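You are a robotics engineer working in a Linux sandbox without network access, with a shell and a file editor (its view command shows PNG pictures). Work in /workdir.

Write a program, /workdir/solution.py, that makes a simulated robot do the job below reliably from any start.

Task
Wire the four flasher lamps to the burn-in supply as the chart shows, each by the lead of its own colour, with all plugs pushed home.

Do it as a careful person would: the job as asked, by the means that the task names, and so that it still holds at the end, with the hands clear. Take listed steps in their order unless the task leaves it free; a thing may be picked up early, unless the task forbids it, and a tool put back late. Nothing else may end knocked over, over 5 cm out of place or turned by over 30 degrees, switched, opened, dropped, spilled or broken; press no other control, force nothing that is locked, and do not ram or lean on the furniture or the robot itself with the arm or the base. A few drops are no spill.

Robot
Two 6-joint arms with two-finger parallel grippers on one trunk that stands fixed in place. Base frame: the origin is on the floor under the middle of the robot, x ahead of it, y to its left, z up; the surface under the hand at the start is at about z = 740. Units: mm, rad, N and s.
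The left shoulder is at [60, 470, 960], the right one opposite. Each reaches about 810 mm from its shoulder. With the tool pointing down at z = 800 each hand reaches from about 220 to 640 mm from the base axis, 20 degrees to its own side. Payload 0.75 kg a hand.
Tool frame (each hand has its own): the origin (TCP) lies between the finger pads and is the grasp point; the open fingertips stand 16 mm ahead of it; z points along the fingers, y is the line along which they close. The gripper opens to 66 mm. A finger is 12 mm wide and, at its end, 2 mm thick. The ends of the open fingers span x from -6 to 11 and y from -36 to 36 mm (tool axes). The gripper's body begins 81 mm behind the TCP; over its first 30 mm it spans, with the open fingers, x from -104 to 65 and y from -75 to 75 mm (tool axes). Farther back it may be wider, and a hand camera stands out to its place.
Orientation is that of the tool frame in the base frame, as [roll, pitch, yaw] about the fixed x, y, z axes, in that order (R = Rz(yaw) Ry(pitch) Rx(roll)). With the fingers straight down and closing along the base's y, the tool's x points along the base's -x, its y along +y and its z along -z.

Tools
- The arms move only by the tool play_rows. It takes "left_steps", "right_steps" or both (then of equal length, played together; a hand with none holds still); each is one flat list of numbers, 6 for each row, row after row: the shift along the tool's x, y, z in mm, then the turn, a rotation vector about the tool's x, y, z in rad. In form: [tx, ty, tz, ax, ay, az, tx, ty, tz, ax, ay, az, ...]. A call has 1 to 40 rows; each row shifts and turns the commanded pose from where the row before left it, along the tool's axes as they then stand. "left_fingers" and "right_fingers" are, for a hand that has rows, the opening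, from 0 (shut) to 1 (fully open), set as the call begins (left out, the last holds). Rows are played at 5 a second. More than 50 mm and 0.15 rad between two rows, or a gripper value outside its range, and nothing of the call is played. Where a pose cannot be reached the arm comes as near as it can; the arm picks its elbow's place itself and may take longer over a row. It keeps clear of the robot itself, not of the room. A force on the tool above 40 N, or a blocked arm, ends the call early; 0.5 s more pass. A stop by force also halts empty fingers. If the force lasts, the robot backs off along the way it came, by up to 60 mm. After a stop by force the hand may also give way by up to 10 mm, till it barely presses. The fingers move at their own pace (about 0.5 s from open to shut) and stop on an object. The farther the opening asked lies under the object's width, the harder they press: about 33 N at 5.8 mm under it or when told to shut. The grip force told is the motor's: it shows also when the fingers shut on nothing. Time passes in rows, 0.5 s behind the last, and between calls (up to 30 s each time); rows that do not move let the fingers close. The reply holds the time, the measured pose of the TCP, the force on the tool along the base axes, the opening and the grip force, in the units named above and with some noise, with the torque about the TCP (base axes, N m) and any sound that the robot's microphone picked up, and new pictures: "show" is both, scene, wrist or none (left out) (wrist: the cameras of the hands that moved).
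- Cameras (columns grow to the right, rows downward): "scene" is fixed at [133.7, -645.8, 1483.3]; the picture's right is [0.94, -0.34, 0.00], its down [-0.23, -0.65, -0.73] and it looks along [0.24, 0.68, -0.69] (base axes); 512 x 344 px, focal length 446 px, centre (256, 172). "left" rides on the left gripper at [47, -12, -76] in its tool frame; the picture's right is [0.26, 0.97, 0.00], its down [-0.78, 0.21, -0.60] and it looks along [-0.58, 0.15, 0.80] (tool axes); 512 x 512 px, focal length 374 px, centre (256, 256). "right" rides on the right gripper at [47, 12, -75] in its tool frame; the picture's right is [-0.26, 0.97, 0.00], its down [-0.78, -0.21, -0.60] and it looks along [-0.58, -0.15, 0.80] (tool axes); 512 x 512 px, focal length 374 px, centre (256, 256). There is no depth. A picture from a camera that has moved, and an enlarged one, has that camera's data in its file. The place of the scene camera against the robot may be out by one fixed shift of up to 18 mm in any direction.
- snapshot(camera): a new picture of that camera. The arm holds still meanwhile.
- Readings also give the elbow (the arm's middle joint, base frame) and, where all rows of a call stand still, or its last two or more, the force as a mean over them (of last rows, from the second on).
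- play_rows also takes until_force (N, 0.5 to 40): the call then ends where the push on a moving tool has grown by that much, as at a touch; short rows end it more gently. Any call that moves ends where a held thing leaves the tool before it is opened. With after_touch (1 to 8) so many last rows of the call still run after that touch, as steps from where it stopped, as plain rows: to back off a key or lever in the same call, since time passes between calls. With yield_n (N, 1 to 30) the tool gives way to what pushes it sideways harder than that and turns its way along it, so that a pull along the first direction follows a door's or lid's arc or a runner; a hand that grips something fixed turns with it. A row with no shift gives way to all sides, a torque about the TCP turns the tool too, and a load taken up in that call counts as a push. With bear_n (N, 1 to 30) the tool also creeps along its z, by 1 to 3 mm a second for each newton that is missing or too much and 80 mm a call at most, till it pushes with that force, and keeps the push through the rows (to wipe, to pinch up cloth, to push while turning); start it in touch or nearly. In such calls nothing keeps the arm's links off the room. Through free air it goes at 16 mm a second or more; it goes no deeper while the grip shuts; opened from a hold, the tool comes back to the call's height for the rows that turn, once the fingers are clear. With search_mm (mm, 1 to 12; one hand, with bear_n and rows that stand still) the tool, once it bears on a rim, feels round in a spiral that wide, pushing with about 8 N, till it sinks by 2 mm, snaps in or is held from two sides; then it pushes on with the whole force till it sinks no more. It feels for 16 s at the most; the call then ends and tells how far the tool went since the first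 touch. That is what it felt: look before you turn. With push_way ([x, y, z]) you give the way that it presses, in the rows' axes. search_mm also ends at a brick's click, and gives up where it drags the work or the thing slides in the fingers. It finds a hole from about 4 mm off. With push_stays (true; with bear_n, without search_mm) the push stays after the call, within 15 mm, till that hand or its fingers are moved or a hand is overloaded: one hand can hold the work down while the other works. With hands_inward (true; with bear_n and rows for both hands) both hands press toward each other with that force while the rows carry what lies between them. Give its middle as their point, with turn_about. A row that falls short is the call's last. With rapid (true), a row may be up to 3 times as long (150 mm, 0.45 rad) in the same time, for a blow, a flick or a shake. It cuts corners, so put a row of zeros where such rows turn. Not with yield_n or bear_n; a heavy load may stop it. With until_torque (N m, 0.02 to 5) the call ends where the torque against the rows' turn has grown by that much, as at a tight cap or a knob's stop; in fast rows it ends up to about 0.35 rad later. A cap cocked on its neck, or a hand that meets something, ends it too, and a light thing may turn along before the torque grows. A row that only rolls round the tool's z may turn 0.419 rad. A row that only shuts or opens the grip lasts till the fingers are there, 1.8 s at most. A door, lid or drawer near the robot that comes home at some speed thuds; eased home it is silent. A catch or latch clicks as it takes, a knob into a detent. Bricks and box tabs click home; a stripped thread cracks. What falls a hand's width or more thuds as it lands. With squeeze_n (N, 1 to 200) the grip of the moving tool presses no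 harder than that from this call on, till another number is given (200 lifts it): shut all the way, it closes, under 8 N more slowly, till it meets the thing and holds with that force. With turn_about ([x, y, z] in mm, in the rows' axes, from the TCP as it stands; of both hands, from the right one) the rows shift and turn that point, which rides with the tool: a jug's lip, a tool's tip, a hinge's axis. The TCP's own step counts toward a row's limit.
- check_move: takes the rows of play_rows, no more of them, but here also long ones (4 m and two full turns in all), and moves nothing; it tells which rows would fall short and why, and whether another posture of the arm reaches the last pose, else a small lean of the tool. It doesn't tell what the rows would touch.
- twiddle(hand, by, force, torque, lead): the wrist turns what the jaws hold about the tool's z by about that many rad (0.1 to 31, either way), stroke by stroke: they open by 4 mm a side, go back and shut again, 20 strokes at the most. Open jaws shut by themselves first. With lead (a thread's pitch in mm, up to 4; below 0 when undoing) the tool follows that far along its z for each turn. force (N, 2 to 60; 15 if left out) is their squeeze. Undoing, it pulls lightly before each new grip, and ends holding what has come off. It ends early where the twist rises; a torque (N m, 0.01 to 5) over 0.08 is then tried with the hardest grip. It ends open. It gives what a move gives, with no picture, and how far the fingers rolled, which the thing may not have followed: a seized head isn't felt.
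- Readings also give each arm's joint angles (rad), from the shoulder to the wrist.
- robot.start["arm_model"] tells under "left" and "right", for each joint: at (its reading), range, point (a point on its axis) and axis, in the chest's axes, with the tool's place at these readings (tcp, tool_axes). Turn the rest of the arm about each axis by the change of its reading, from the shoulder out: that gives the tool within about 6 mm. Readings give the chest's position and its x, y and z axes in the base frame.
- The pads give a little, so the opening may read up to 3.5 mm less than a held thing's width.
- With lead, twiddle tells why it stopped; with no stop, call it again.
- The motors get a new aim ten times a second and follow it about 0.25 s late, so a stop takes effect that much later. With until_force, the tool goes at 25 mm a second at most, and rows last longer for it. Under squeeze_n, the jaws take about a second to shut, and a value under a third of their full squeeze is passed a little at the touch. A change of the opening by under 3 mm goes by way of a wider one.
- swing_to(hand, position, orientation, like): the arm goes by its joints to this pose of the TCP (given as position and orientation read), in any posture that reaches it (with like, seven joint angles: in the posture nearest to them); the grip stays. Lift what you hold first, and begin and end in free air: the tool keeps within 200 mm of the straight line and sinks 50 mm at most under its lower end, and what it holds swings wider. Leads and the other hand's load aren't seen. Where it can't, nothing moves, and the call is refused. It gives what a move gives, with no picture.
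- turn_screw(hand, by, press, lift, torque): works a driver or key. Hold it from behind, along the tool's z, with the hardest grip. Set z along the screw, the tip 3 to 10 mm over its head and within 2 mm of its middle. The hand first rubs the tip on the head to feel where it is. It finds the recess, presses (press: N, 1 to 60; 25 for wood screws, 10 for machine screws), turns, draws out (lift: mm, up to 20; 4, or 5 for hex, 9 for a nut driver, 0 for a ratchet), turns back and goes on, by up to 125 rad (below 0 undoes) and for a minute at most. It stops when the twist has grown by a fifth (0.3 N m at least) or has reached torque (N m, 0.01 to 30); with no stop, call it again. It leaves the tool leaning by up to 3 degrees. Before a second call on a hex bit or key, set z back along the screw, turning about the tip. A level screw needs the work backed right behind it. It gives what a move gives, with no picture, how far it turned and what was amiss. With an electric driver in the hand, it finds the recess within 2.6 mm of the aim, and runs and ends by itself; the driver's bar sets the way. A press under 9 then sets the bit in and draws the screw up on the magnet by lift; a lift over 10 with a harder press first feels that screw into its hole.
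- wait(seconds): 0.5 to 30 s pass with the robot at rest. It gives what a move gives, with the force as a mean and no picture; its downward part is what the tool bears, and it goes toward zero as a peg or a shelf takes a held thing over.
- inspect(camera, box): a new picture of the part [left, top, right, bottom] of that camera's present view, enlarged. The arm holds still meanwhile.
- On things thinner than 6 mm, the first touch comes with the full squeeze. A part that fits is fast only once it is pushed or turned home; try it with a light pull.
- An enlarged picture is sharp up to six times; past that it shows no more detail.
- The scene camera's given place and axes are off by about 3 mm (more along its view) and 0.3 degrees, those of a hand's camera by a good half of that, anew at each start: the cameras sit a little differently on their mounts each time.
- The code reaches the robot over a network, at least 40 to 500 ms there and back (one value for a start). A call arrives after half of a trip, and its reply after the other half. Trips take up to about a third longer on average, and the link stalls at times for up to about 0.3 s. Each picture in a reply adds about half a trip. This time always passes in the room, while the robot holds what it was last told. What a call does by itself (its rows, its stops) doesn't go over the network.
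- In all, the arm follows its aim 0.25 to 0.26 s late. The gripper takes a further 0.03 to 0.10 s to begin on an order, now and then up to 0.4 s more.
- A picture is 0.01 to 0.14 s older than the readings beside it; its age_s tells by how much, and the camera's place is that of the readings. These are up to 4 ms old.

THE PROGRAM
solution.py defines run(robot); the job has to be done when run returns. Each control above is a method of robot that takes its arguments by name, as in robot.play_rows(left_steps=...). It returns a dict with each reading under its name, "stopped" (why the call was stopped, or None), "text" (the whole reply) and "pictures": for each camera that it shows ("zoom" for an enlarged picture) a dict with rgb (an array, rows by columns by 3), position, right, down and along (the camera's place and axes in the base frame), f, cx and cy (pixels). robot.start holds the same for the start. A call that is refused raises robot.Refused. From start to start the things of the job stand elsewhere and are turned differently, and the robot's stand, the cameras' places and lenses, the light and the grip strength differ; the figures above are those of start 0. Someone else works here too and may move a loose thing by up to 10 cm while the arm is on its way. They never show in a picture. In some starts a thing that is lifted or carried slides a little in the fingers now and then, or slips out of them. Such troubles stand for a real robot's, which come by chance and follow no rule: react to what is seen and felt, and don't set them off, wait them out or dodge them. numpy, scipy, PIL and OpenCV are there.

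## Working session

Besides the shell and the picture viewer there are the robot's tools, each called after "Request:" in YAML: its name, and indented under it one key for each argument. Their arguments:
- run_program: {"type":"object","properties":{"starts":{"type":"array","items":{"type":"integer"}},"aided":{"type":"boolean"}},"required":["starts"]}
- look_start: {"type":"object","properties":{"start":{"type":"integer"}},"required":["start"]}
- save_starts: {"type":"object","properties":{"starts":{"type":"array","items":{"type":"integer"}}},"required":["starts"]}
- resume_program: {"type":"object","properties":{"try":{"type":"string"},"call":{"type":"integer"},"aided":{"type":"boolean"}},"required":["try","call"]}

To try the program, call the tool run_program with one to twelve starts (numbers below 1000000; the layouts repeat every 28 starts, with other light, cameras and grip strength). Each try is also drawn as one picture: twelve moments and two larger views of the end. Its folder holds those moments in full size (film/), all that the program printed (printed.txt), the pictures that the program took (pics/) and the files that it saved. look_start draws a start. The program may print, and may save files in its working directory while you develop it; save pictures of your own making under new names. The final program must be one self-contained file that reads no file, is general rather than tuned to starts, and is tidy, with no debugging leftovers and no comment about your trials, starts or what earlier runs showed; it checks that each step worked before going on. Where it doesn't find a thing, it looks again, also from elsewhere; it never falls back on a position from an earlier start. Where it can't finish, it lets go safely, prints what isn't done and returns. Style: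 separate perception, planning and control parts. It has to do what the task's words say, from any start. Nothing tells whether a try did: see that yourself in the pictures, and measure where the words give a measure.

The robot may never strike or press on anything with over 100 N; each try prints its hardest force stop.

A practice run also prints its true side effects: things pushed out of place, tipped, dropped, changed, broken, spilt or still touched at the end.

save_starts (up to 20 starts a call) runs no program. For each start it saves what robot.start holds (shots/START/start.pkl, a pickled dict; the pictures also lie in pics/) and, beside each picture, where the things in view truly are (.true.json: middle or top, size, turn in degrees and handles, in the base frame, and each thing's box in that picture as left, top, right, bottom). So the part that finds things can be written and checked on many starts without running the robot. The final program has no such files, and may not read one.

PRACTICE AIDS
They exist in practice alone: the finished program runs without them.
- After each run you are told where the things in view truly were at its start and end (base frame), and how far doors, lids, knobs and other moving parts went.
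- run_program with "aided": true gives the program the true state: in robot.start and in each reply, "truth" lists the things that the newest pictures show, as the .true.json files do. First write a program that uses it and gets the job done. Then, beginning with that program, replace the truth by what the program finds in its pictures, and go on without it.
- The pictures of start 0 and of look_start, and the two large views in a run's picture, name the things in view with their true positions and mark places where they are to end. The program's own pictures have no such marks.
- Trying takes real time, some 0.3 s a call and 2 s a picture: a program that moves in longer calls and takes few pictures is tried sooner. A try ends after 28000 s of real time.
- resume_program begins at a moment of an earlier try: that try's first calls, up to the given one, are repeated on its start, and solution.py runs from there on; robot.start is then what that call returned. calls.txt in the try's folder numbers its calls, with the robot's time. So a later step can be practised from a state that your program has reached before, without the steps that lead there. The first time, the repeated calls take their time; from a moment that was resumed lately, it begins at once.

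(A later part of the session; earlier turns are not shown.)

View /workdir/tmp/scene_sheet0.png

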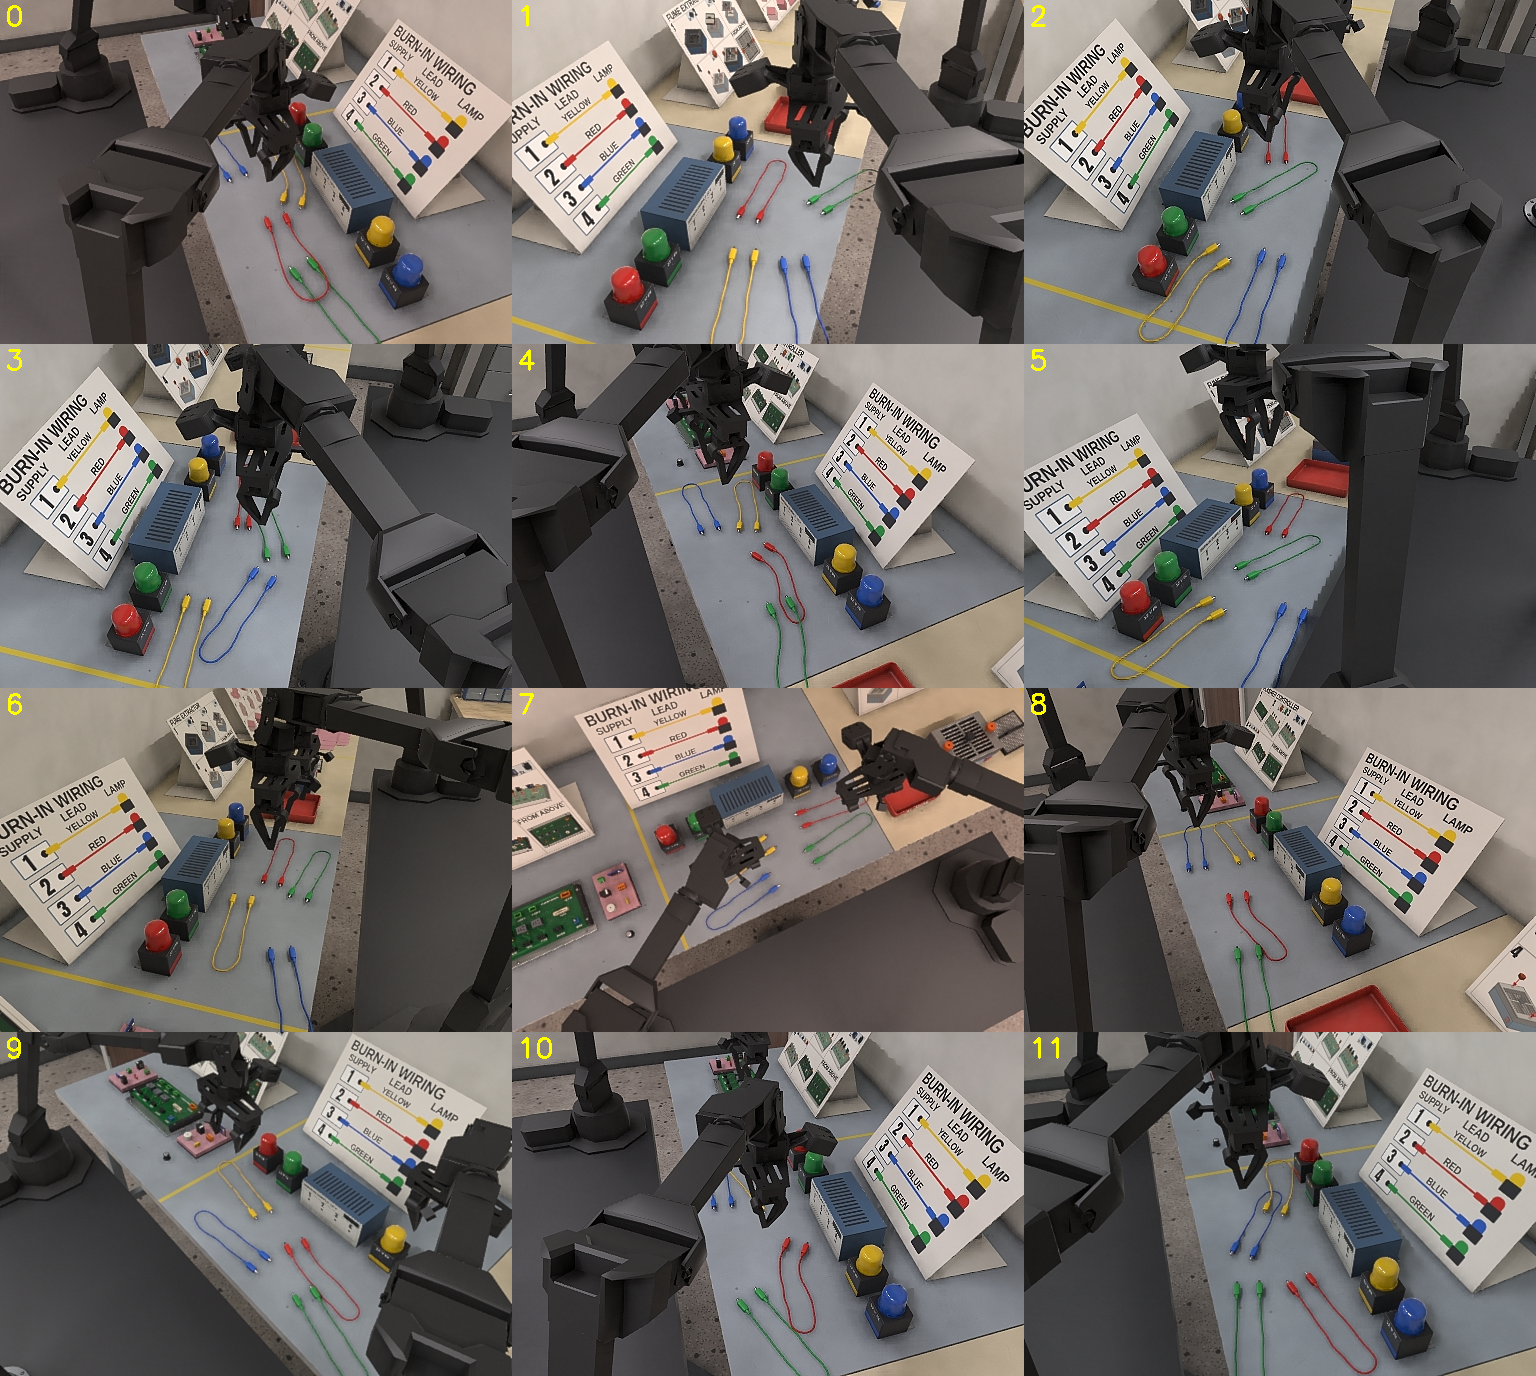

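View /workdir/tmp/scene_sheet1.png

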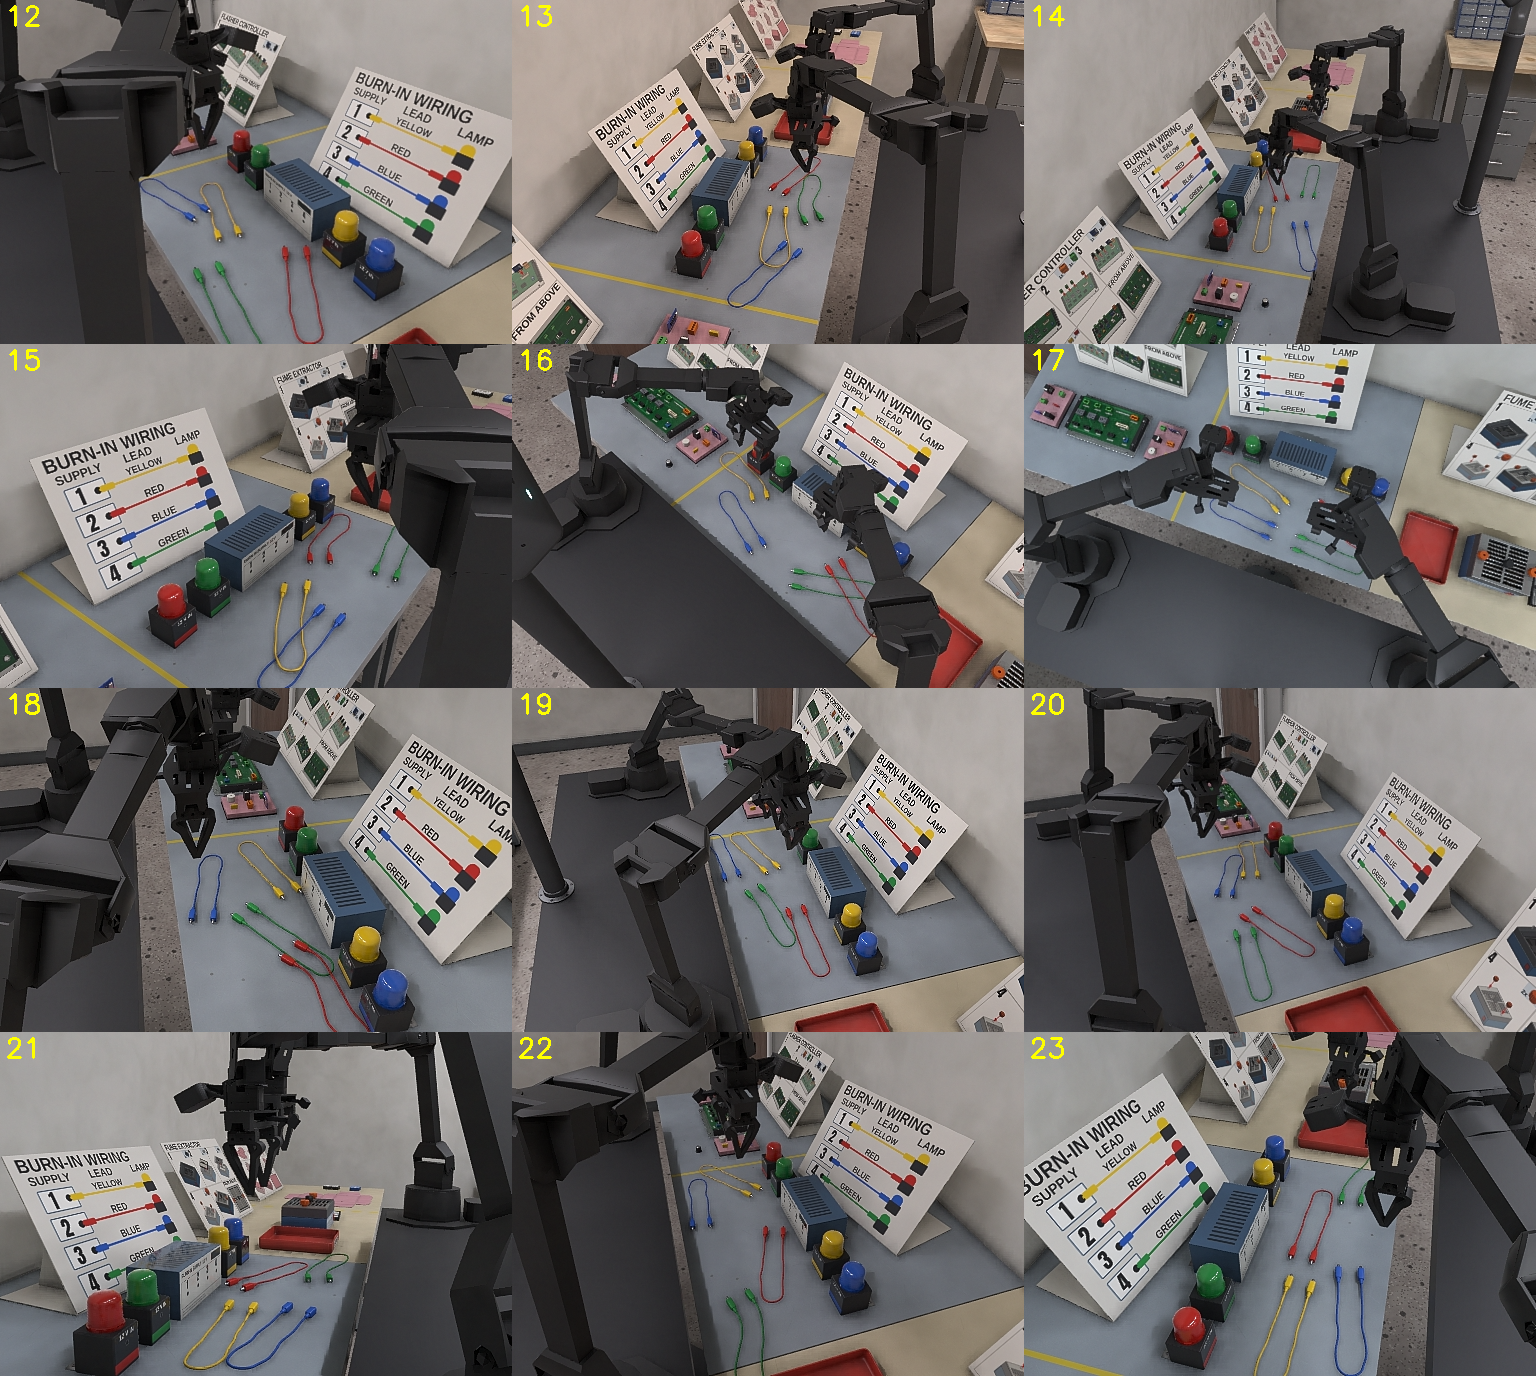

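```bash
cd /workdir; cat > tools_truth.py <<'EOF'
import json,glob,pickle,numpy as np
for s in range(28):
    d=pickle.load(open(f'shots/{s}/start.pkl','rb'))
    th={}
    for c in ['scene','left','right']:
        for t in json.load(open(f'shots/{s}/pics/000_{c}.true.json'))['things']:
            th[(t['name'],tuple(t['centre']))]=t
    print(s, 'L',d['left_position'],'R',d['right_position'],'f',d['pictures']['left']['f'],d['pictures']['right']['f'], 'base', d['arm_model']['left']['point'][1], d['chest position'])
    print('    ',' | '.join(f"{t['name'][0]} {int(t['centre'][0])},{int(t['centre'][1])},{int(t['centre'][2])} y{int(t['yaw'])} t{t['tilt']}" for t in th.values() if 'plug' in t['name']))
    print('    ',set(t['name'] for t in th.values() if 'plug' not in t['name'] and 'lead' not in t['name']))
EOF
python3 tools_truth.py
python3 - <<'EOF'
import pickle, numpy as np, cv2
from PIL import Image
def load(s): return pickle.load(open(f'shots/{s}/start.pkl','rb'))
ims=[]
for s in [1,2,5,18,24,27]:
    for c in ['left','right']:
        im=np.ascontiguousarray(load(s)['pictures'][c]['rgb'][::-1,::-1])
        cv2.putText(im,str(s)+c,(5,25),0,0.9,(255,255,0),2)
        ims.append(im)
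rows=[np.hstack(ims[i:i+4]) for i in range(0,len(ims),4)]
Image.fromarray(np.vstack(rows)).save(f'tmp/wrist_sheet.png')
EOF
```

```text
0 L [344.9, 72.1, 983.4] R [322.5, -144.1, 1022.4] f 374.0 374.0 base [60.0, 470.0, 0.0] [-0.0, -0.0, 959.9]
     b 332,115,746 y105 t90 | b 375,122,746 y105 t90 | y 434,2,746 y52 t90 | y 470,-24,746 y60 t90 | g 379,-198,746 y-72 t90 | g 421,-189,746 y-86 t90 | r 373,-57,746 y-104 t90 | r 417,-60,746 y-72 t90
     {'parts holder'}
1 L [270.9, 102.4, 1055.9] R [307.7, -173.8, 1112.1] f 374.0 374.0 base [60.0, 470.0, 0.0] [0.1, -0.0, 960.0]
     b 296,10,746 y-162 t90 | b 335,29,746 y-173 t90 | y 395,27,746 y111 t90 | y 438,36,746 y103 t90 | g 288,-152,746 y131 t90 | g 326,-175,746 y152 t90 | r 423,-87,746 y-85 t90 | r 467,-87,746 y-96 t90
     {'black knob'}
2 L [307.3, 176.5, 1099.0] R [276.1, -83.7, 1065.8] f 374.0 374.0 base [60.0, 470.0, 0.0] [-0.1, 0.1, 959.9]
     b 281,202,746 y96 t90 | b 325,201,746 y95 t90 | y 396,240,746 y55 t90 | y 432,215,746 y58 t90 | g 392,94,746 y-123 t90 | g 428,68,746 y-132 t90 | r 358,-89,746 y-66 t90 | r 400,-76,746 y-77 t90
     set()
3 L [316.1, 160.8, 1088.0] R [336.7, -105.9, 1038.8] f 374.0 374.0 base [60.0, 470.0, 0.0] [0.0, -0.1, 960.0]
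     b 323,76,746 y79 t90 | b 365,63,746 y79 t90 | y 439,162,746 y102 t90 | y 483,163,746 y94 t90 | g 308,-14,746 y-73 t90 | g 348,3,746 y-143 t90 | r 409,-76,746 y-38 t90 | r 436,-73,746 y-50 t90
     {'yellow fuse'}
4 L [342.3, 87.1, 1031.2] R [303.5, -182.2, 1097.1] f 374.0 374.0 base [60.0, 470.0, 0.0] [-0.0, 0.1, 960.0]
     b 321,86,746 y96 t90 | b 365,86,746 y95 t90 | y 416,57,746 y69 t90 | y 455,38,746 y63 t90 | g 381,-216,746 y-85 t90 | g 425,-217,746 y81 t90 | r 414,-62,746 y-56 t90 | r 455,-44,746 y-104 t90
     {'black knob', 'parts holder', 'yellow fuse', 'buzzer'}
5 L [304.7, 180.9, 1097.5] R [272.8, -95.8, 1062.8] f 374.0 374.0 base [60.0, 470.0, 0.0] [-0.1, -0.0, 959.9]
     b 232,165,746 y100 t90 | b 276,168,746 y100 t90 | y 387,229,746 y65 t90 | y 425,208,746 y61 t90 | g 376,97,746 y-114 t90 | g 415,77,746 y-123 t90 | r 376,-83,746 y-77 t90 | r 420,-78,746 y-88 t90
     {'scrap tray'}
6 L [342.2, 239.9, 1041.8] R [345.8, -63.8, 983.1] f 374.0 374.0 base [60.0, 470.0, 0.0] [-0.1, 0.1, 959.9]
     b 304,224,746 y119 t90 | b 346,240,746 y119 t90 | y 429,88,746 y105 t90 | y 473,92,746 y97 t90 | g 300,36,746 y-96 t90 | g 343,29,746 y-105 t90 | r 376,-6,746 y-84 t90 | r 420,-6,746 y-95 t90 | o 483,485,760 y90 t0
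     {'timer card', 'black knob', 'yellow fuse'}
7 L [342.2, 87.2, 983.4] R [346.4, -234.1, 1049.3] f 374.0 374.0 base [60.0, 470.0, 0.0] [0.0, -0.1, 960.1]
     b 297,-2,746 y107 t90 | b 340,6,746 y107 t90 | y 404,-43,746 y111 t90 | y 447,-34,746 y103 t90 | g 320,-156,746 y-77 t90 | g 363,-149,746 y-87 t90 | r 430,-174,746 y-88 t90 | r 474,-177,746 y-99 t90 | o 483,385,760 y90 t0
     {'timer card', 'black knob', 'scrap tray'}
8 L [288.5, 205.9, 1110.3] R [282.8, -57.5, 1064.4] f 374.0 374.0 base [60.0, 470.0, 0.0] [0.0, 0.0, 960.1]
     b 294,201,746 y86 t90 | b 337,193,746 y86 t90 | y 424,177,746 y103 t90 | y 468,179,746 y94 t90 | g 318,-133,746 y-100 t90 | g 361,-143,746 y-117 t90 | r 354,36,746 y-90 t90 | r 397,26,746 y-107 t90
     set()
9 L [340.3, 96.7, 1023.9] R [453.6, -313.1, 1018.1] f 374.0 374.0 base [60.0, 470.0, 0.0] [-0.2, -0.1, 960.0]
     b 298,-24,746 y102 t90 | b 341,-20,746 y102 t90 | y 403,95,746 y89 t90 | y 446,87,746 y81 t90 | g 318,-154,746 y-101 t90 | g 361,-165,746 y-110 t90 | r 396,-43,746 y-100 t90 | r 438,-57,746 y-108 t90 | o 483,385,760 y90 t0
     {'black knob', 'scrap tray', 'yellow fuse'}
10 L [402.5, 253.9, 1041.5] R [345.0, -66.9, 983.1] f 374.0 374.0 base [60.0, 470.0, 0.0] [0.2, 0.1, 960.1]
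     b 293,209,746 y88 t90 | b 337,205,746 y116 t90 | y 401,165,746 y109 t90 | y 443,177,746 y117 t90 | g 298,-96,746 y-65 t90 | g 338,-79,746 y-74 t90 | r 427,35,746 y-113 t90 | r 462,9,746 y-137 t90 | o 483,485,760 y90 t0
     {'parts holder', 'yellow fuse', 'buzzer'}
11 L [344.2, 76.8, 1004.9] R [311.3, -168.5, 1080.2] f 374.0 374.0 base [60.0, 470.0, 0.0] [0.1, 0.2, 960.1]
     b 317,3,746 y62 t90 | b 353,-21,746 y63 t90 | y 417,111,746 y60 t90 | y 454,88,746 y58 t90 | g 296,-110,746 y-99 t90 | g 339,-120,746 y-109 t90 | r 402,-135,746 y-70 t90 | r 444,-125,746 y-81 t90 | o 483,385,760 y90 t0
     {'timer card', 'black knob', 'parts holder'}
12 L [329.9, 126.5, 984.5] R [269.8, -103.5, 1072.7] f 374.0 374.0 base [60.0, 470.0, 0.0] [0.0, -0.1, 960.3]
     b 339,118,746 y113 t90 | b 381,130,746 y116 t90 | y 364,26,746 y80 t90 | y 407,17,746 y74 t90 | g 279,-60,746 y-93 t90 | g 323,-65,746 y-103 t90 | r 455,-95,746 y-113 t90 | r 494,-116,746 y-124 t90 | o 483,435,760 y90 t0
     {'timer card', 'parts holder', 'yellow fuse'}
13 L [324.9, 140.4, 1010.3] R [336.5, -104.0, 1030.8] f 374.0 374.0 base [60.0, 470.0, 0.0] [-0.0, 0.3, 960.1]
     b 332,156,746 y71 t90 | b 373,139,746 y74 t90 | y 395,7,746 y100 t90 | y 438,14,746 y103 t90 | g 304,4,746 y-44 t90 | g 340,29,746 y-66 t90 | r 414,-80,746 y-105 t90 | r 456,-95,746 y-114 t90 | o 483,435,760 y90 t0
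     {'timer card', 'parts holder', 'yellow fuse'}
14 L [379.7, 175.5, 984.6] R [317.7, -156.2, 1065.0] f 374.0 374.0 base [60.0, 470.0, 0.0] [0.2, 0.0, 960.0]
     b 304,103,746 y117 t90 | b 346,118,746 y118 t90 | y 433,54,746 y108 t90 | y 477,60,746 y99 t90 | g 308,-68,746 y-83 t90 | g 352,-66,746 y-93 t90 | r 402,-33,746 y-60 t90 | r 442,-15,746 y-71 t90 | o 483,435,760 y90 t0
     {'timer card', 'black knob', 'yellow fuse'}
15 L [260.8, 127.1, 1084.3] R [337.2, -102.3, 1018.5] f 374.0 374.0 base [60.0, 470.0, 0.0] [0.1, 0.0, 960.1]
     b 326,54,746 y89 t90 | b 370,56,746 y-91 t89 | y 425,9,746 y160 t90 | y 458,46,746 y-167 t90 | g 293,-137,746 y-75 t90 | g 336,-128,746 y-85 t90 | r 436,-103,746 y-42 t90 | r 472,-78,746 y-64 t90
     set()
16 L [366.6, 200.5, 1006.9] R [335.9, -105.7, 984.3] f 374.0 374.0 base [60.0, 470.0, 0.0] [-0.2, -0.1, 960.0]
     b 266,119,746 y80 t90 | b 308,106,746 y79 t90 | y 396,238,746 y35 t90 | y 433,214,746 y87 t90 | g 274,-56,746 y-54 t90 | g 310,-30,746 y-77 t90 | r 372,-84,746 y72 t90 | r 413,-96,746 y68 t89 | o 433,485,760 y90 t0
     {'parts holder', 'timer card', 'scrap tray'}
17 L [313.5, 165.1, 1048.4] R [324.2, -140.5, 1058.8] f 374.0 374.0 base [60.0, 470.0, 0.0] [0.0, 0.1, 959.9]
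     b 299,33,746 y90 t90 | b 343,28,746 y90 t90 | y 395,35,746 y64 t90 | y 433,13,746 y60 t90 | g 293,-74,746 y-89 t90 | g 336,-76,746 y-99 t90 | r 423,-89,746 y-105 t90 | r 464,-104,746 y-116 t90 | o 483,435,760 y90 t0
     {'timer card', 'black knob', 'yellow fuse'}
18 L [365.2, 292.4, 1019.8] R [287.1, -18.3, 1055.1] f 374.0 374.0 base [60.0, 470.0, 0.0] [0.1, 0.2, 959.9]
     b 279,155,746 y83 t90 | b 321,145,746 y82 t90 | y 469,183,746 y115 t90 | y 511,195,746 y107 t90 | g 368,124,746 y-54 t90 | g 405,149,746 y-60 t90 | r 436,-2,746 y-37 t90 | r 470,25,746 y-119 t90 | o 483,535,760 y90 t0
     {'timer card', 'yellow fuse', 'buzzer'}
19 L [350.9, 32.1, 982.7] R [324.9, -263.6, 1114.6] f 374.0 374.0 base [60.0, 470.0, 0.0] [0.0, 0.3, 959.9]
     b 233,39,746 y105 t90 | b 276,46,746 y107 t90 | y 352,38,746 y107 t90 | y 395,49,746 y108 t90 | g 286,-50,746 y-69 t90 | g 328,-35,746 y-73 t90 | r 375,-146,746 y-84 t90 | r 419,-146,746 y-95 t90 | o 433,335,760 y90 t0
     {'wiring chart', 'parts holder', 'buzzer'}
20 L [327.9, 132.1, 1041.5] R [265.0, -115.9, 1076.0] f 374.0 374.0 base [60.0, 470.0, 0.0] [-0.1, -0.0, 960.2]
     b 320,100,746 y68 t90 | b 360,83,746 y88 t90 | y 415,160,746 y-101 t90 | y 454,147,746 y80 t90 | g 320,-92,746 y-93 t90 | g 364,-97,746 y-103 t90 | r 359,-34,746 y-59 t90 | r 399,-15,746 y-70 t90 | o 483,435,760 y90 t0
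     {'yellow fuse'}
21 L [342.9, 82.4, 983.6] R [367.9, -197.2, 1023.0] f 374.0 374.0 base [60.0, 470.0, 0.0] [0.1, -0.0, 959.8]
     b 272,-36,746 y85 t90 | b 315,-45,746 y85 t90 | y 371,-27,746 y102 t90 | y 415,-25,746 y93 t90 | g 267,-228,746 y-67 t90 | g 309,-217,746 y-83 t90 | r 411,-126,746 y-109 t90 | r 451,-145,746 y-121 t90
     {'parts holder', 'wiring chart', 'scrap tray'}
22 L [342.7, 84.3, 983.9] R [316.9, -156.8, 1070.8] f 374.0 374.0 base [60.0, 470.0, 0.0] [0.1, 0.0, 959.9]
     b 229,35,746 y91 t90 | b 273,31,746 y91 t90 | y 397,123,746 y134 t90 | y 433,147,746 y125 t90 | g 269,-241,746 y-68 t90 | g 312,-230,746 y-87 t90 | r 400,-48,746 y-103 t90 | r 442,-63,746 y-115 t90 | o 433,385,760 y90 t0
     {'wiring chart', 'black knob', 'parts holder'}
23 L [282.9, 58.7, 1058.4] R [392.0, -291.4, 1022.1] f 374.0 374.0 base [60.0, 470.0, 0.0] [0.0, -0.1, 960.1]
     b 302,-77,746 y106 t90 | b 346,-69,746 y106 t90 | y 390,-20,746 y98 t90 | y 434,-21,746 y90 t90 | g 333,-297,746 y-80 t90 | g 377,-293,746 y-94 t90 | r 402,-100,746 y-85 t90 | r 446,-101,746 y-96 t90
     {'black knob', 'thumb nut', 'scrap tray'}
24 L [312.4, 167.8, 1039.7] R [316.0, -159.0, 1050.0] f 374.0 374.0 base [60.0, 470.0, 0.0] [-0.2, 0.1, 960.0]
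     b 265,97,746 y60 t90 | b 301,73,746 y68 t90 | y 422,84,746 y39 t90 | y 451,67,746 y91 t90 | g 271,-96,746 y111 t90 | g 314,-89,746 y101 t90 | r 387,-69,746 y-51 t90 | r 424,-93,746 y-54 t90 | o 433,435,760 y90 t0
     {'black knob', 'yellow fuse', 'buzzer'}
25 L [347.5, 233.6, 1088.8] R [339.1, -93.6, 1011.1] f 374.0 374.0 base [60.0, 470.0, 0.0] [0.1, -0.1, 960.0]
     b 256,149,746 y114 t90 | b 298,162,746 y114 t90 | y 395,169,746 y117 t90 | y 437,182,746 y109 t90 | g 260,-78,746 y-79 t90 | g 304,-72,746 y-89 t90 | r 397,-102,746 y-80 t90 | r 441,-99,746 y-91 t90 | o 433,485,760 y90 t0
     {'timer card', 'scrap tray', 'yellow fuse'}
26 L [280.5, 70.5, 1052.4] R [301.5, -185.5, 1096.6] f 374.0 374.0 base [60.0, 470.0, 0.0] [0.1, 0.1, 960.1]
     b 297,-53,746 y-132 t90 | b 333,-29,746 y-157 t90 | y 402,33,746 y91 t90 | y 445,26,746 y82 t90 | g 287,-115,746 y-124 t90 | g 329,-127,746 y-125 t90 | r 408,-227,746 y-118 t90 | r 444,-252,746 y-129 t90 | o 483,335,760 y90 t0
     {'black knob'}
27 L [328.5, 129.7, 984.4] R [321.4, -147.3, 1052.2] f 374.0 374.0 base [60.0, 470.0, 0.0] [0.1, -0.1, 960.0]
     b 297,134,746 y-126 t90 | b 333,159,746 y-148 t90 | y 456,91,746 y124 t90 | y 496,109,746 y116 t90 | g 284,-144,746 y-84 t90 | g 328,-142,746 y-93 t90 | r 371,10,746 y-81 t90 | r 415,12,746 y-92 t90 | o 483,435,760 y90 t0
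     {'timer card', 'parts holder', 'scrap tray'}
```

View /workdir/tmp/wrist_sheet.png

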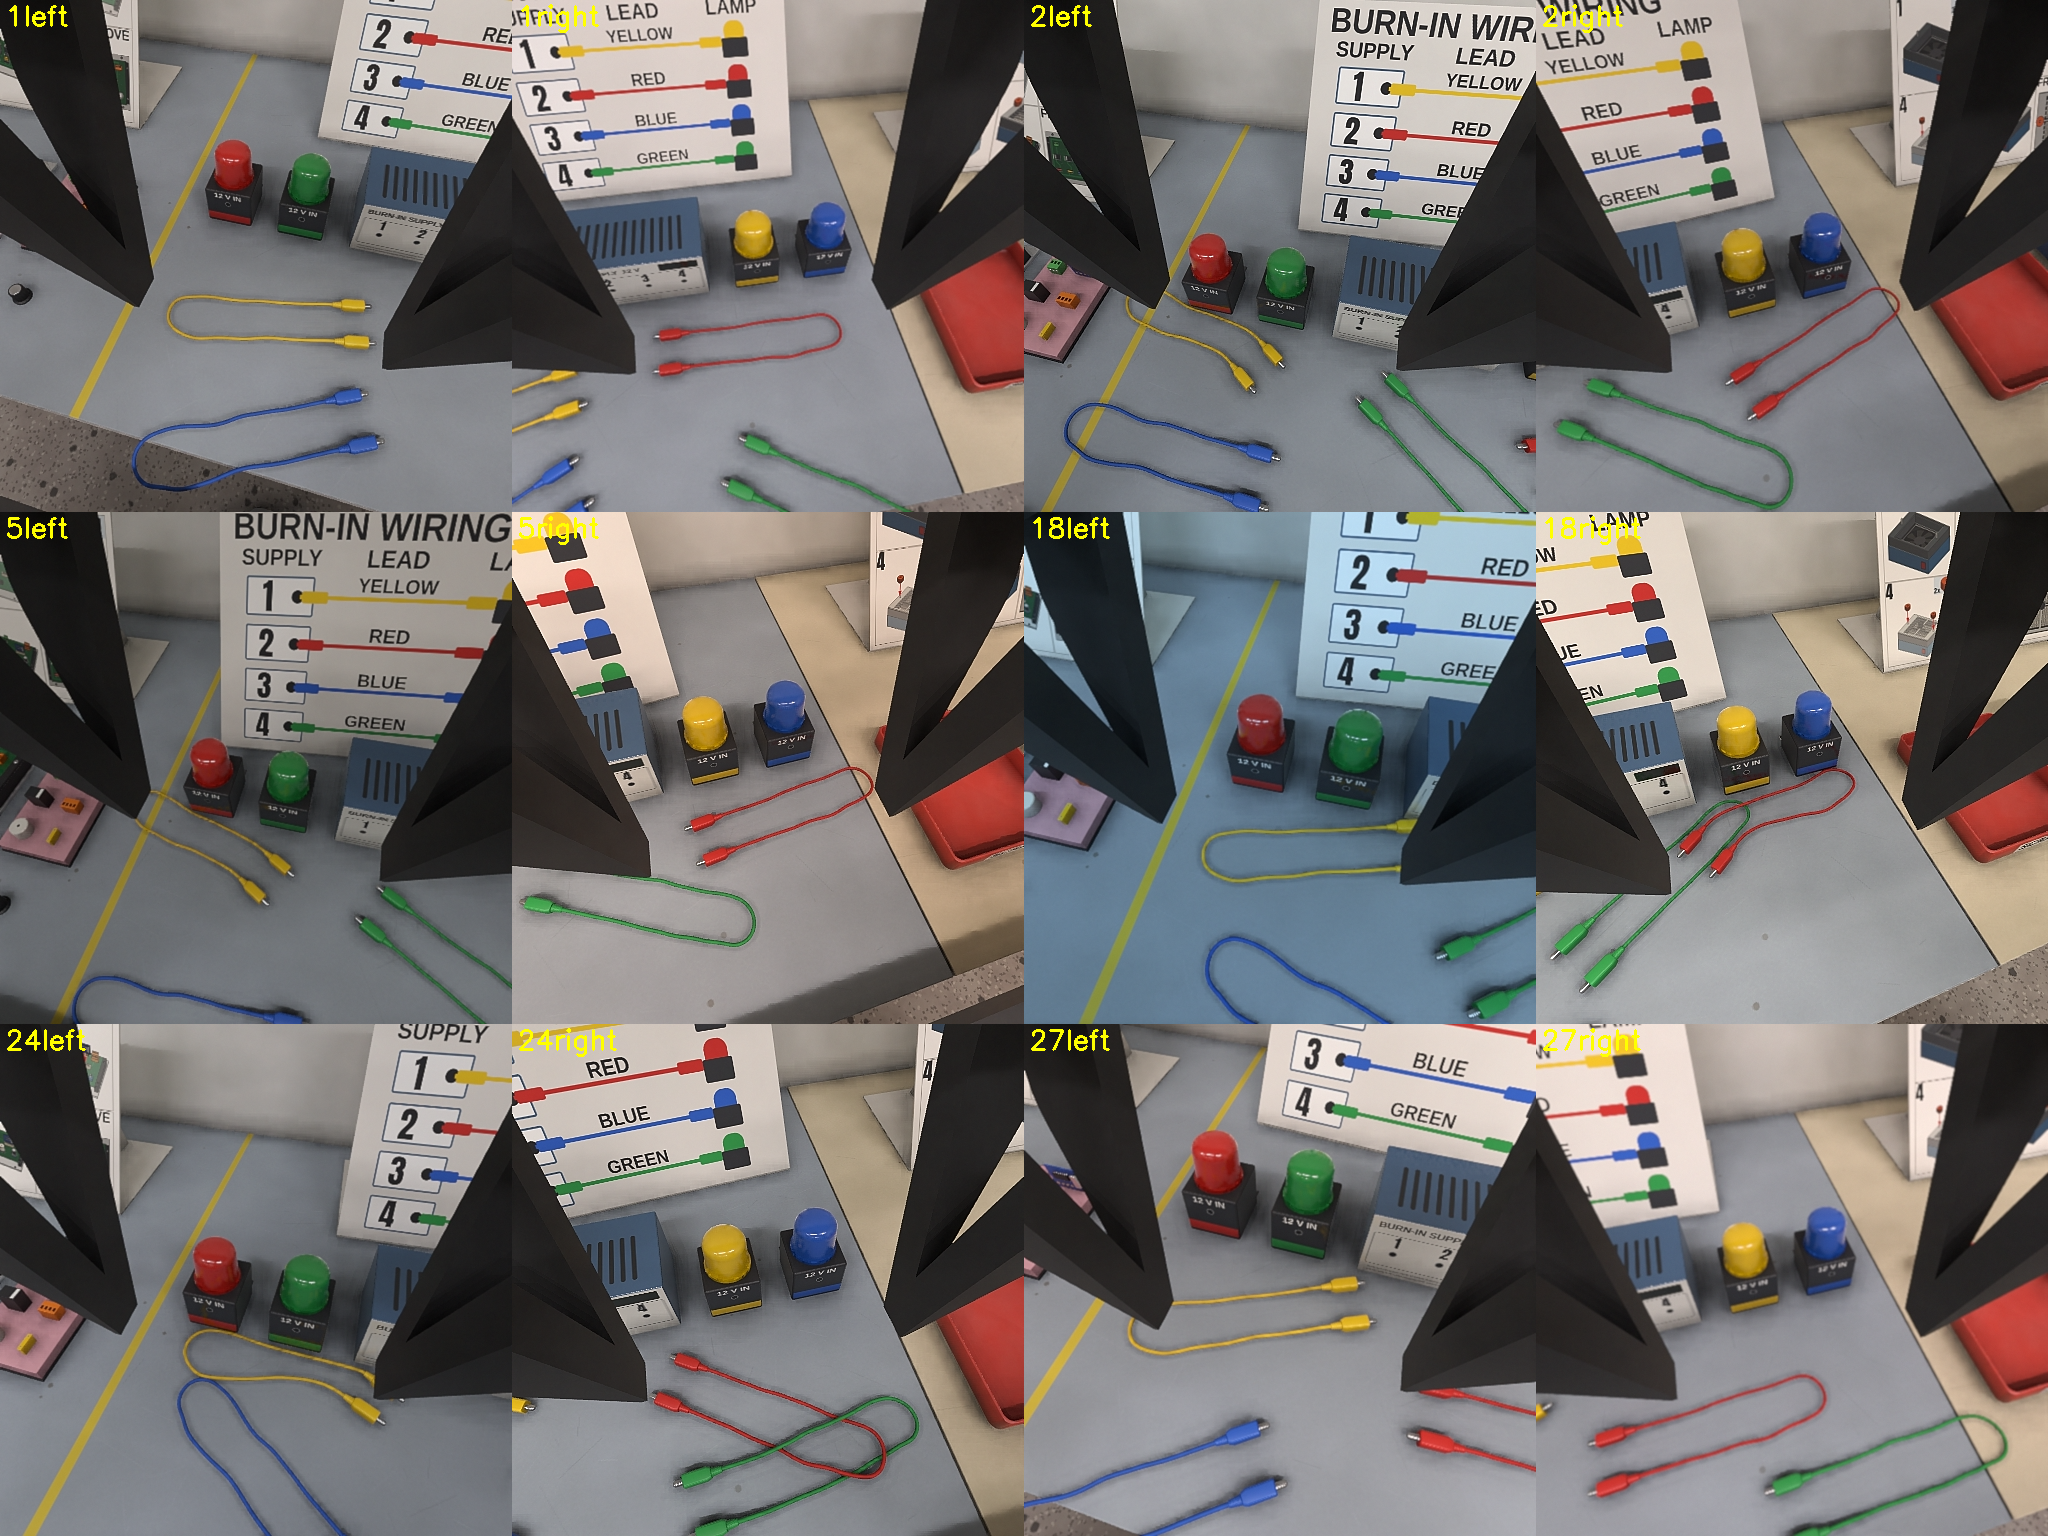

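```bash
cd /workdir; cat > solution.py <<'EOF'
import numpy as np, os, sys, time, pickle
from scipy.spatial.transform import Rotation as Rot

def rpy(o): return Rot.from_euler('xyz', o).as_matrix()
DOWN = np.diag([-1.0, 1.0, -1.0])
def tool_R(yaw, tilt):
    return Rot.from_euler('z', yaw).as_matrix() @ Rot.from_euler('y', -tilt).as_matrix() @ DOWN

class Arm:
    def __init__(s, robot, side):
        s.r = robot; s.side = side
        s.p = np.array(robot.start[side+'_position']); s.R = rpy(robot.start[side+'_orientation'])
    def go(s, p, R, **kw):
        p = np.array(p, float)
        rv = Rot.from_matrix(s.R.T @ R).as_rotvec()
        n = int(max(1, np.ceil(np.linalg.norm(p-s.p)/30), np.ceil(np.linalg.norm(rv)/0.12)))
        rows = []; Rc = s.R
        for i in range(n):
            rows += list(Rc.T @ (p-s.p)/n) + list(rv/n)
            Rc = Rc @ Rot.from_rotvec(rv/n).as_matrix()
        rows += [0]*12
        t=time.time()
        rep = s.r.play_rows(**{s.side+'_steps': [float(x) for x in rows]}, **kw)
        s.p, s.R = p, R
        pm = np.array(rep[s.side+'_position']); Rm = rpy(rep[s.side+'_orientation'])
        print(s.side, 'cmd', p, 'err', np.round(pm-p,1), np.round(np.degrees(Rot.from_matrix(Rm@R.T).as_rotvec()),2), rep[s.side+'_force'], rep['stopped'], rep['time_s'], round(time.time()-t,1))
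        return rep

def run(robot):
    print(os.getcwd(), os.listdir('.'), os.path.exists('/workdir/tools_truth.py'), os.cpu_count())
    L = Arm(robot, 'left'); Rr = Arm(robot, 'right')
    r = Rr.go([300,-400,950], tool_R(0,0), show='wrist')
    print(r['text']); print(r.keys())
    r = L.go([350,0,900], tool_R(0,0.5), show='both')
    r = L.go([440,0,830], tool_R(0,0.6), show='both', left_fingers=0.25)
    t=time.time()
    z = robot.inspect(camera='left', box=[128,128,384,384]); print(time.time()-t)
    print(z['text']); print({k:(v if k!='rgb' else v.shape) for k,v in z['pictures']['zoom'].items()})
    z = robot.inspect(camera='left', box=[200,200,300,250])
    print({k:(v if k!='rgb' else v.shape) for k,v in z['pictures']['zoom'].items()})
    r = L.go([440,0,830], tool_R(0,0.6), show='wrist', left_fingers=1.0)
    r = L.go([450,120,810], tool_R(0,0.6), show='wrist')
    z = robot.inspect(camera='left', box=[128,128,384,384])
    r = L.go([350,115,800], tool_R(-np.pi/2,0.6), show='both')
    z = robot.inspect(camera='left', box=[128,128,384,384])
    r = robot.check_move(left_steps=[-400,0,0,0,0,0])
    print(r)
    print(robot.start.get('truth'))
EOF
```

```text
(no output)
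```

Request:
run_program:
  starts: [0]
  aided: true

```text
start 0: the program ran to its end; ended at 18 s after 11 calls; force stops 0; side effects: none; picture: runs/004_start0/film.png
truly, at the start (base frame, mm): blue lead middle [336.0, 239.0, 742.0]; blue plug middle [332.0, 115.0, 746.0], turned 105.0 degrees; blue plug middle [375.0, 122.0, 746.0], turned 105.0 degrees; yellow lead middle [490.0, 100.0, 742.0]; yellow plug middle [434.0, 2.0, 746.0], turned 52.0 degrees; yellow plug middle [470.0, -24.0, 746.0], turned 60.0 degrees; green lead middle [427.0, -312.0, 742.0]; green plug middle [379.0, -198.0, 746.0], turned -72.0 degrees; green plug middle [421.0, -189.0, 746.0], turned -86.0 degrees; red lead middle [395.0, -178.0, 744.0]; red plug middle [373.0, -57.0, 746.0], turned -104.0 degrees; red plug middle [417.0, -60.0, 746.0], turned -72.0 degrees; parts holder middle [483.0, 408.0, 748.0], turned -90.0 degrees
truly, at the end (base frame, mm): blue lead middle [336.0, 239.0, 742.0]; blue plug middle [332.0, 115.0, 746.0], turned 105.0 degrees; blue plug middle [375.0, 122.0, 746.0], turned 105.0 degrees; yellow lead middle [490.0, 100.0, 742.0]; yellow plug middle [434.0, 2.0, 746.0], turned 52.0 degrees; yellow plug middle [470.0, -24.0, 746.0], turned 60.0 degrees; green lead middle [427.0, -312.0, 742.0]; green plug middle [379.0, -198.0, 746.0], turned -72.0 degrees; green plug middle [421.0, -189.0, 746.0], turned -86.0 degrees; red lead middle [395.0, -178.0, 744.0]; red plug middle [373.0, -57.0, 746.0], turned -104.0 degrees; red plug middle [417.0, -60.0, 746.0], turned -72.0 degrees; scrap tray middle [433.0, -500.0, 755.0], turned -90.0 degrees; orange terminal plug middle [483.0, 385.0, 760.0], turned 90.0 degrees; thumb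 nut middle [448.0, -632.0, 831.0], turned -90.0 degrees; black knob middle [353.0, 415.0, 749.0], turned -90.0 degrees
190.0, 30.0], 'yaw': -90.0, 'tilt': 0, 'foot_top_z': [740.0, 770.0]}, {'name': 'orange terminal plug', 'centre': [483.0, 385.0, 760.0], 'size': [22.0, 14.0, 23.0], 'yaw': 90.0, 'tilt': 0, 'foot_top_z': [749.0, 772.0]}, {'name': 'thumb nut', 'centre': [448.0, -632.0, 831.0], 'size': [26.0, 26.0, 18.0], 'yaw': -90.0, 'tilt': 0, 'foot_top_z': [822.0, 840.0]}, {'name': 'black knob', 'centre': [353.0, 415.0, 749.0], 'size': [21.0, 20.0, 18.0], 'yaw': -90.0, 'tilt': 0, 'foot_top_z': [740.0, 758.0]}], 'pictures': {}}
[{'name': 'blue lead', 'centre': [336.0, 239.0, 742.0], 'corners': [[372.0, 142.0, 746.0], [341.0, 324.0, 742.0], [310.0, 321.0, 742.0], [329.0, 136.0, 746.0]], 'top_z': 746.0}, {'name': 'blue plug', 'centre': [332.0, 115.0, 746.0], 'size': [12.0, 12.0, 46.0], 'yaw': 105.0, 'tilt': 90, 'foot_top_z': [740.0, 752.0]}, {'name': 'blue plug', 'centre': [375.0, 122.0, 746.0], 'size': [12.0, 12.0, 46.0], 'yaw': 105.0, 'tilt': 90, 'foot_top_z': [740.0, 752.0]}, {'name': 'yellow lead', 'centre': [490.0, 100.0, 742.0], 'corners': [[524.0, 175.0, 742.0], [489.0, 184.0, 742.0], [446.0, 18.0, 746.0], [482.0, -8.0, 746.0]], 'top_z': 746.0}, {'name': 'yellow plug', 'centre': [434.0, 2.0, 746.0], 'size': [12.0, 12.0, 46.0], 'yaw': 52.0, 'tilt': 90, 'foot_top_z': [740.0, 752.0]}, {'name': 'yellow plug', 'centre': [470.0, -24.0, 746.0], 'size': [12.0, 12.0, 46.0], 'yaw': 60.0, 'tilt': 90, 'foot_top_z': [740.0, 752.0]}, {'name': 'green lead', 'centre': [427.0, -312.0, 742.0], 'corners': [[460.0, -392.0, 742.0], [426.0, -209.0, 746.0], [383.0, -219.0, 746.0], [432.0, -401.0, 742.0]], 'top_z': 746.0}, {'name': 'green plug', 'centre': [379.0, -198.0, 746.0], 'size': [12.0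, 12.0, 46.0], 'yaw': -72.0, 'tilt': 90, 'foot_top_z': [740.0, 752.0]}, {'name': 'green plug', 'centre': [421.0, -189.0, 746.0], 'size': [12.0, 12.0, 46.0], 'yaw': -86.0, 'tilt': 90, 'foot_top_z': [740.0, 752.0]}, {'name': 'red lead', 'centre': [395.0, -178.0, 744.0], 'corners': [[416.0, -81.0, 746.0], [372.0, -78.0, 746.0], [371.0, -252.0, 743.0], [422.0, -253.0, 749.0]], 'top_z': 749.0}, {'name': 'red plug', 'centre': [373.0, -57.0, 746.0], 'size': [12.0, 12.0, 46.0], 'yaw': -104.0, 'tilt': 90, 'foot_top_z': [740.0, 752.0]}, {'name': 'red plug', 'centre': [417.0, -60.0, 746.0], 'size': [12.0, 12.0, 46.0], 'yaw': -72.0, 'tilt': 90, 'foot_top_z': [740.0, 752.0]}, {'name': 'parts holder', 'centre': [483.0, 408.0, 748.0], 'size': [100.0, 140.0, 17.0], 'yaw': -90.0, 'tilt': 0, 'foot_top_z': [740.0, 757.0]}]
```

```bash
cd /workdir/runs/004_start0; ls . pics film; cat calls.txt | cut -c1-200; cut -c1-900 printed.txt | head -60; cat pics/*zoom.json
```

```text
.:
calls.txt
film
film.png
pics
printed.txt
solution.py

film:
00_0s.png
01_0s.png
02_5s.png
03_5s.png
04_7s.png
05_7s.png
06_12s.png
07_12s.png
08_17s.png
09_17s.png
10_18s.png
11_18s.png

pics:
000_left.json
000_left.png
000_right.json
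000_right.png
000_scene.json
000_scene.png
001_right.json
001_right.png
002_left.json
002_left.png
002_scene.json
002_scene.png
003_left.json
003_left.png
003_scene.json
003_scene.png
004_zoom.json
004_zoom.png
005_zoom.json
005_zoom.png
006_left.json
006_left.png
007_left.json
007_left.png
009_zoom.json
009_zoom.png
010_left.json
010_left.png
010_scene.json
010_scene.png
011_zoom.json
011_zoom.png
1 2.9 s play_rows
2 5.1 s play_rows
3 7.2 s play_rows
4 7.6 s inspect
5 8.0 s inspect
6 10.0 s play_rows
7 12.2 s play_rows
8 12.5 s inspect
9 16.8 s play_rows
10 17.2 s inspect
11 17.6 s check_move
/workdir/runs/004_start0 ['.link', 'solution.py', 'printed.txt', 'pics'] True 2
right cmd [ 300. -400.  950.] err [1.  3.6 0.6] [0.72 0.12 0.09] [4.1, 1.7, 0.3] None 2.9 3.1
time_s: 2.9
left_position: [344.5, 72.0, 983.4]
left_orientation: [3.124, -0.017, 3.136]
left_force: [-0.6, 0.5, -0.8]
left_mean force: [-0.57, -0.03, -0.18]
left_wrist_torque: [0.0, -0.05, 0.01]
left_gripper_width: 66.1
left_finger_force: 0.1
left_joint angles: [0.948, 0.492, 0.0, 1.122, 0.003, 1.552, 0.942]
left_elbow: [172.9, 311.8, 1198.0]
right_position: [301.0, -396.4, 950.6]
right_orientation: [3.129, -0.002, -3.14]
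right_force: [4.1, 1.7, 0.3]
right_mean force: [3.72, 1.62, 0.39]
right_wrist_torque: [-0.04, 0.1, -0.05]
right_gripper_width: 65.8
right_finger_force: 0.0
right_joint angles: [0.286, -0.281, 0.0, 2.243, 0.014, 1.178, 0.278]
right_elbow: [33.2, -476.5, 1264.1]
right joints allow a turn about the tool's z of: [2.793, -3.316]
chest position: [-0.0, -0.0, 959.9]
chest axes: [[1.0, 0.0, 0.0], [0.0, 1.0, 0.0], [0.0, 0.0, 1.0]]
dict_keys(['stopped', 'text', 'time_s', 'left_position', 'left_orientation', 'left_force', 'left_mean force', 'left_wrist_torque', 'left_gripper_width', 'left_finger_force', 'left_joint angles', 'left_elbow', 'right_position', 'right_orientation', 'right_force', 'right_mean force', 'right_wrist_torque', 'right_gripper_width', 'right_finger_force', 'right_joint angles', 'right_elbow', "right joints allow a turn about the tool's z of", 'chest position', 'chest axes', 'truth', 'pictures'])
left cmd [350.   0. 900.] err [0.4 0.1 7.6] [-0.53 -0.35  0.2 ] [0.4, -0.7, 1.7] None 5.1 3.3
left cmd [440.   0. 830.] err [-1.8  1.6  3.8] [-0.02  0.17  0.19] [-4.6, 6.8, 2.0] None 7.2 2.2
1.0298576354980469
2.00 times; it has an f, cx and cy of its own
{'position': array([358. , -12.6, 869.5]), 'right': array([-0.2156,  0.966 , -0.1426]), 'down': array([0.3065, 0.2056, 0.9293]), 'along': array([ 0.9271,  0.1567, -0.3405]), 'f': 747.9, 'cx': 256.0, 'cy': 256.0, 'age_s': 0.031, 'rgb': (512, 512, 3)}
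{'position': array([358. , -12.6, 869.5]), 'right': array([-0.2156,  0.966 , -0.1427]), 'down': array([0.3065, 0.2057, 0.9293]), 'along': array([ 0.9271,  0.1566, -0.3404]), 'f': 1914.7, 'cx': 286.7, 'cy': 414.7, 'age_s': 0.028, 'rgb': (512, 512, 3)}
left cmd [440.   0. 830.] err [-1.1  0.9  4. ] [-0.08  0.06  0.04] [-2.7, 3.3, 0.8] None 10.0 2.6
left cmd [450. 120. 810.] err [-1.6  0.5 -5.7] [0.27 0.46 0.09] [4.2, -5.7, -2.8] None 12.2 2.1
left cmd [350. 115. 800.] err [-2.3 -2.1  3.6] [-0.52  0.21  0.26] [-4.3, 1.6, 1.1] None 16.8 4.4
{'stopped': None, 'text': 'left hand would fall short: row 1 (row 1: the arm is stretched; short by 87.0 mm and 0.0 rad; no clear posture reaches the last pose from here)', 'left hand would fall short': 'row 1 (row 1: the arm is stretched; short by 87.0 mm and 0.0 rad; no clear posture reaches the last pose from here)', 'truth': [{'name': 'blue lead', 'centre': [336.0, 239.0, 742.0], 'corners': [[372.0, 142.0, 746.0], [341.0, 324.0, 742.0], [310.0, 321.0, 742.0], [329.0, 136.0, 746.0]], 'top_z': 746.0}, {'name': 'blue plug', 'centre': [332.0, 115.0, 746.0], 'size': [12.0, 12.0, 46.0], 'yaw': 105.0, 'tilt': 90, 'foot_top_z': [740.0, 752.0]}, {'name': 'blue plug', 'centre': [375.0, 122.0, 746.0], 'size': [12.0, 12.0, 46.0], 'yaw': 105.0, 'tilt': 90, 'foot_top_z': [740.0, 752.0]}, {'name': 'yellow lead', 'centre': [490.0, 100.0, 742.0], 'corners': [[524.0, 175.0, 742.0], [489.0, 184.0, 742.
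[{'name': 'blue lead', 'centre': [336.0, 239.0, 742.0], 'corners': [[372.0, 142.0, 746.0], [341.0, 324.0, 742.0], [310.0, 321.0, 742.0], [329.0, 136.0, 746.0]], 'top_z': 746.0}, {'name': 'blue plug', 'centre': [332.0, 115.0, 746.0], 'size': [12.0, 12.0, 46.0], 'yaw': 105.0, 'tilt': 90, 'foot_top_z': [740.0, 752.0]}, {'name': 'blue plug', 'centre': [375.0, 122.0, 746.0], 'size': [12.0, 12.0, 46.0], 'yaw': 105.0, 'tilt': 90, 'foot_top_z': [740.0, 752.0]}, {'name': 'yellow lead', 'centre': [490.0, 100.0, 742.0], 'corners': [[524.0, 175.0, 742.0], [489.0, 184.0, 742.0], [446.0, 18.0, 746.0], [482.0, -8.0, 746.0]], 'top_z': 746.0}, {'name': 'yellow plug', 'centre': [434.0, 2.0, 746.0], 'size': [12.0, 12.0, 46.0], 'yaw': 52.0, 'tilt': 90, 'foot_top_z': [740.0, 752.0]}, {'name': 'yellow plug', 'centre': [470.0, -24.0, 746.0], 'size': [12.0, 12.0, 46.0], 'yaw': 60.0, 'tilt': 90, 'foot_top_z': [7
{"position": [358.0, -12.6, 869.5], "right": [-0.2156, 0.966, -0.1426], "down": [0.3065, 0.2056, 0.9293], "along": [0.9271, 0.1567, -0.3405], "f": 747.9, "cx": 256.0, "cy": 256.0, "age_s": 0.031}{"position": [358.0, -12.6, 869.5], "right": [-0.2156, 0.966, -0.1427], "down": [0.3065, 0.2057, 0.9293], "along": [0.9271, 0.1566, -0.3404], "f": 1914.7, "cx": 286.7, "cy": 414.7, "age_s": 0.028}{"position": [368.0, 106.2, 840.4], "right": [-0.2147, 0.9669, -0.1377], "down": [0.3117, 0.2014, 0.9286], "along": [0.9256, 0.1564, -0.3447], "f": 747.9, "cx": 256.0, "cy": 256.0, "age_s": 0.045}{"position": [336.3, 193.3, 838.5], "right": [0.965, 0.2138, -0.1522], "down": [0.2122, -0.2943, 0.9319], "along": [0.1545, -0.9315, -0.3293], "f": 747.9, "cx": 256.0, "cy": 256.0, "age_s": 0.038}
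```

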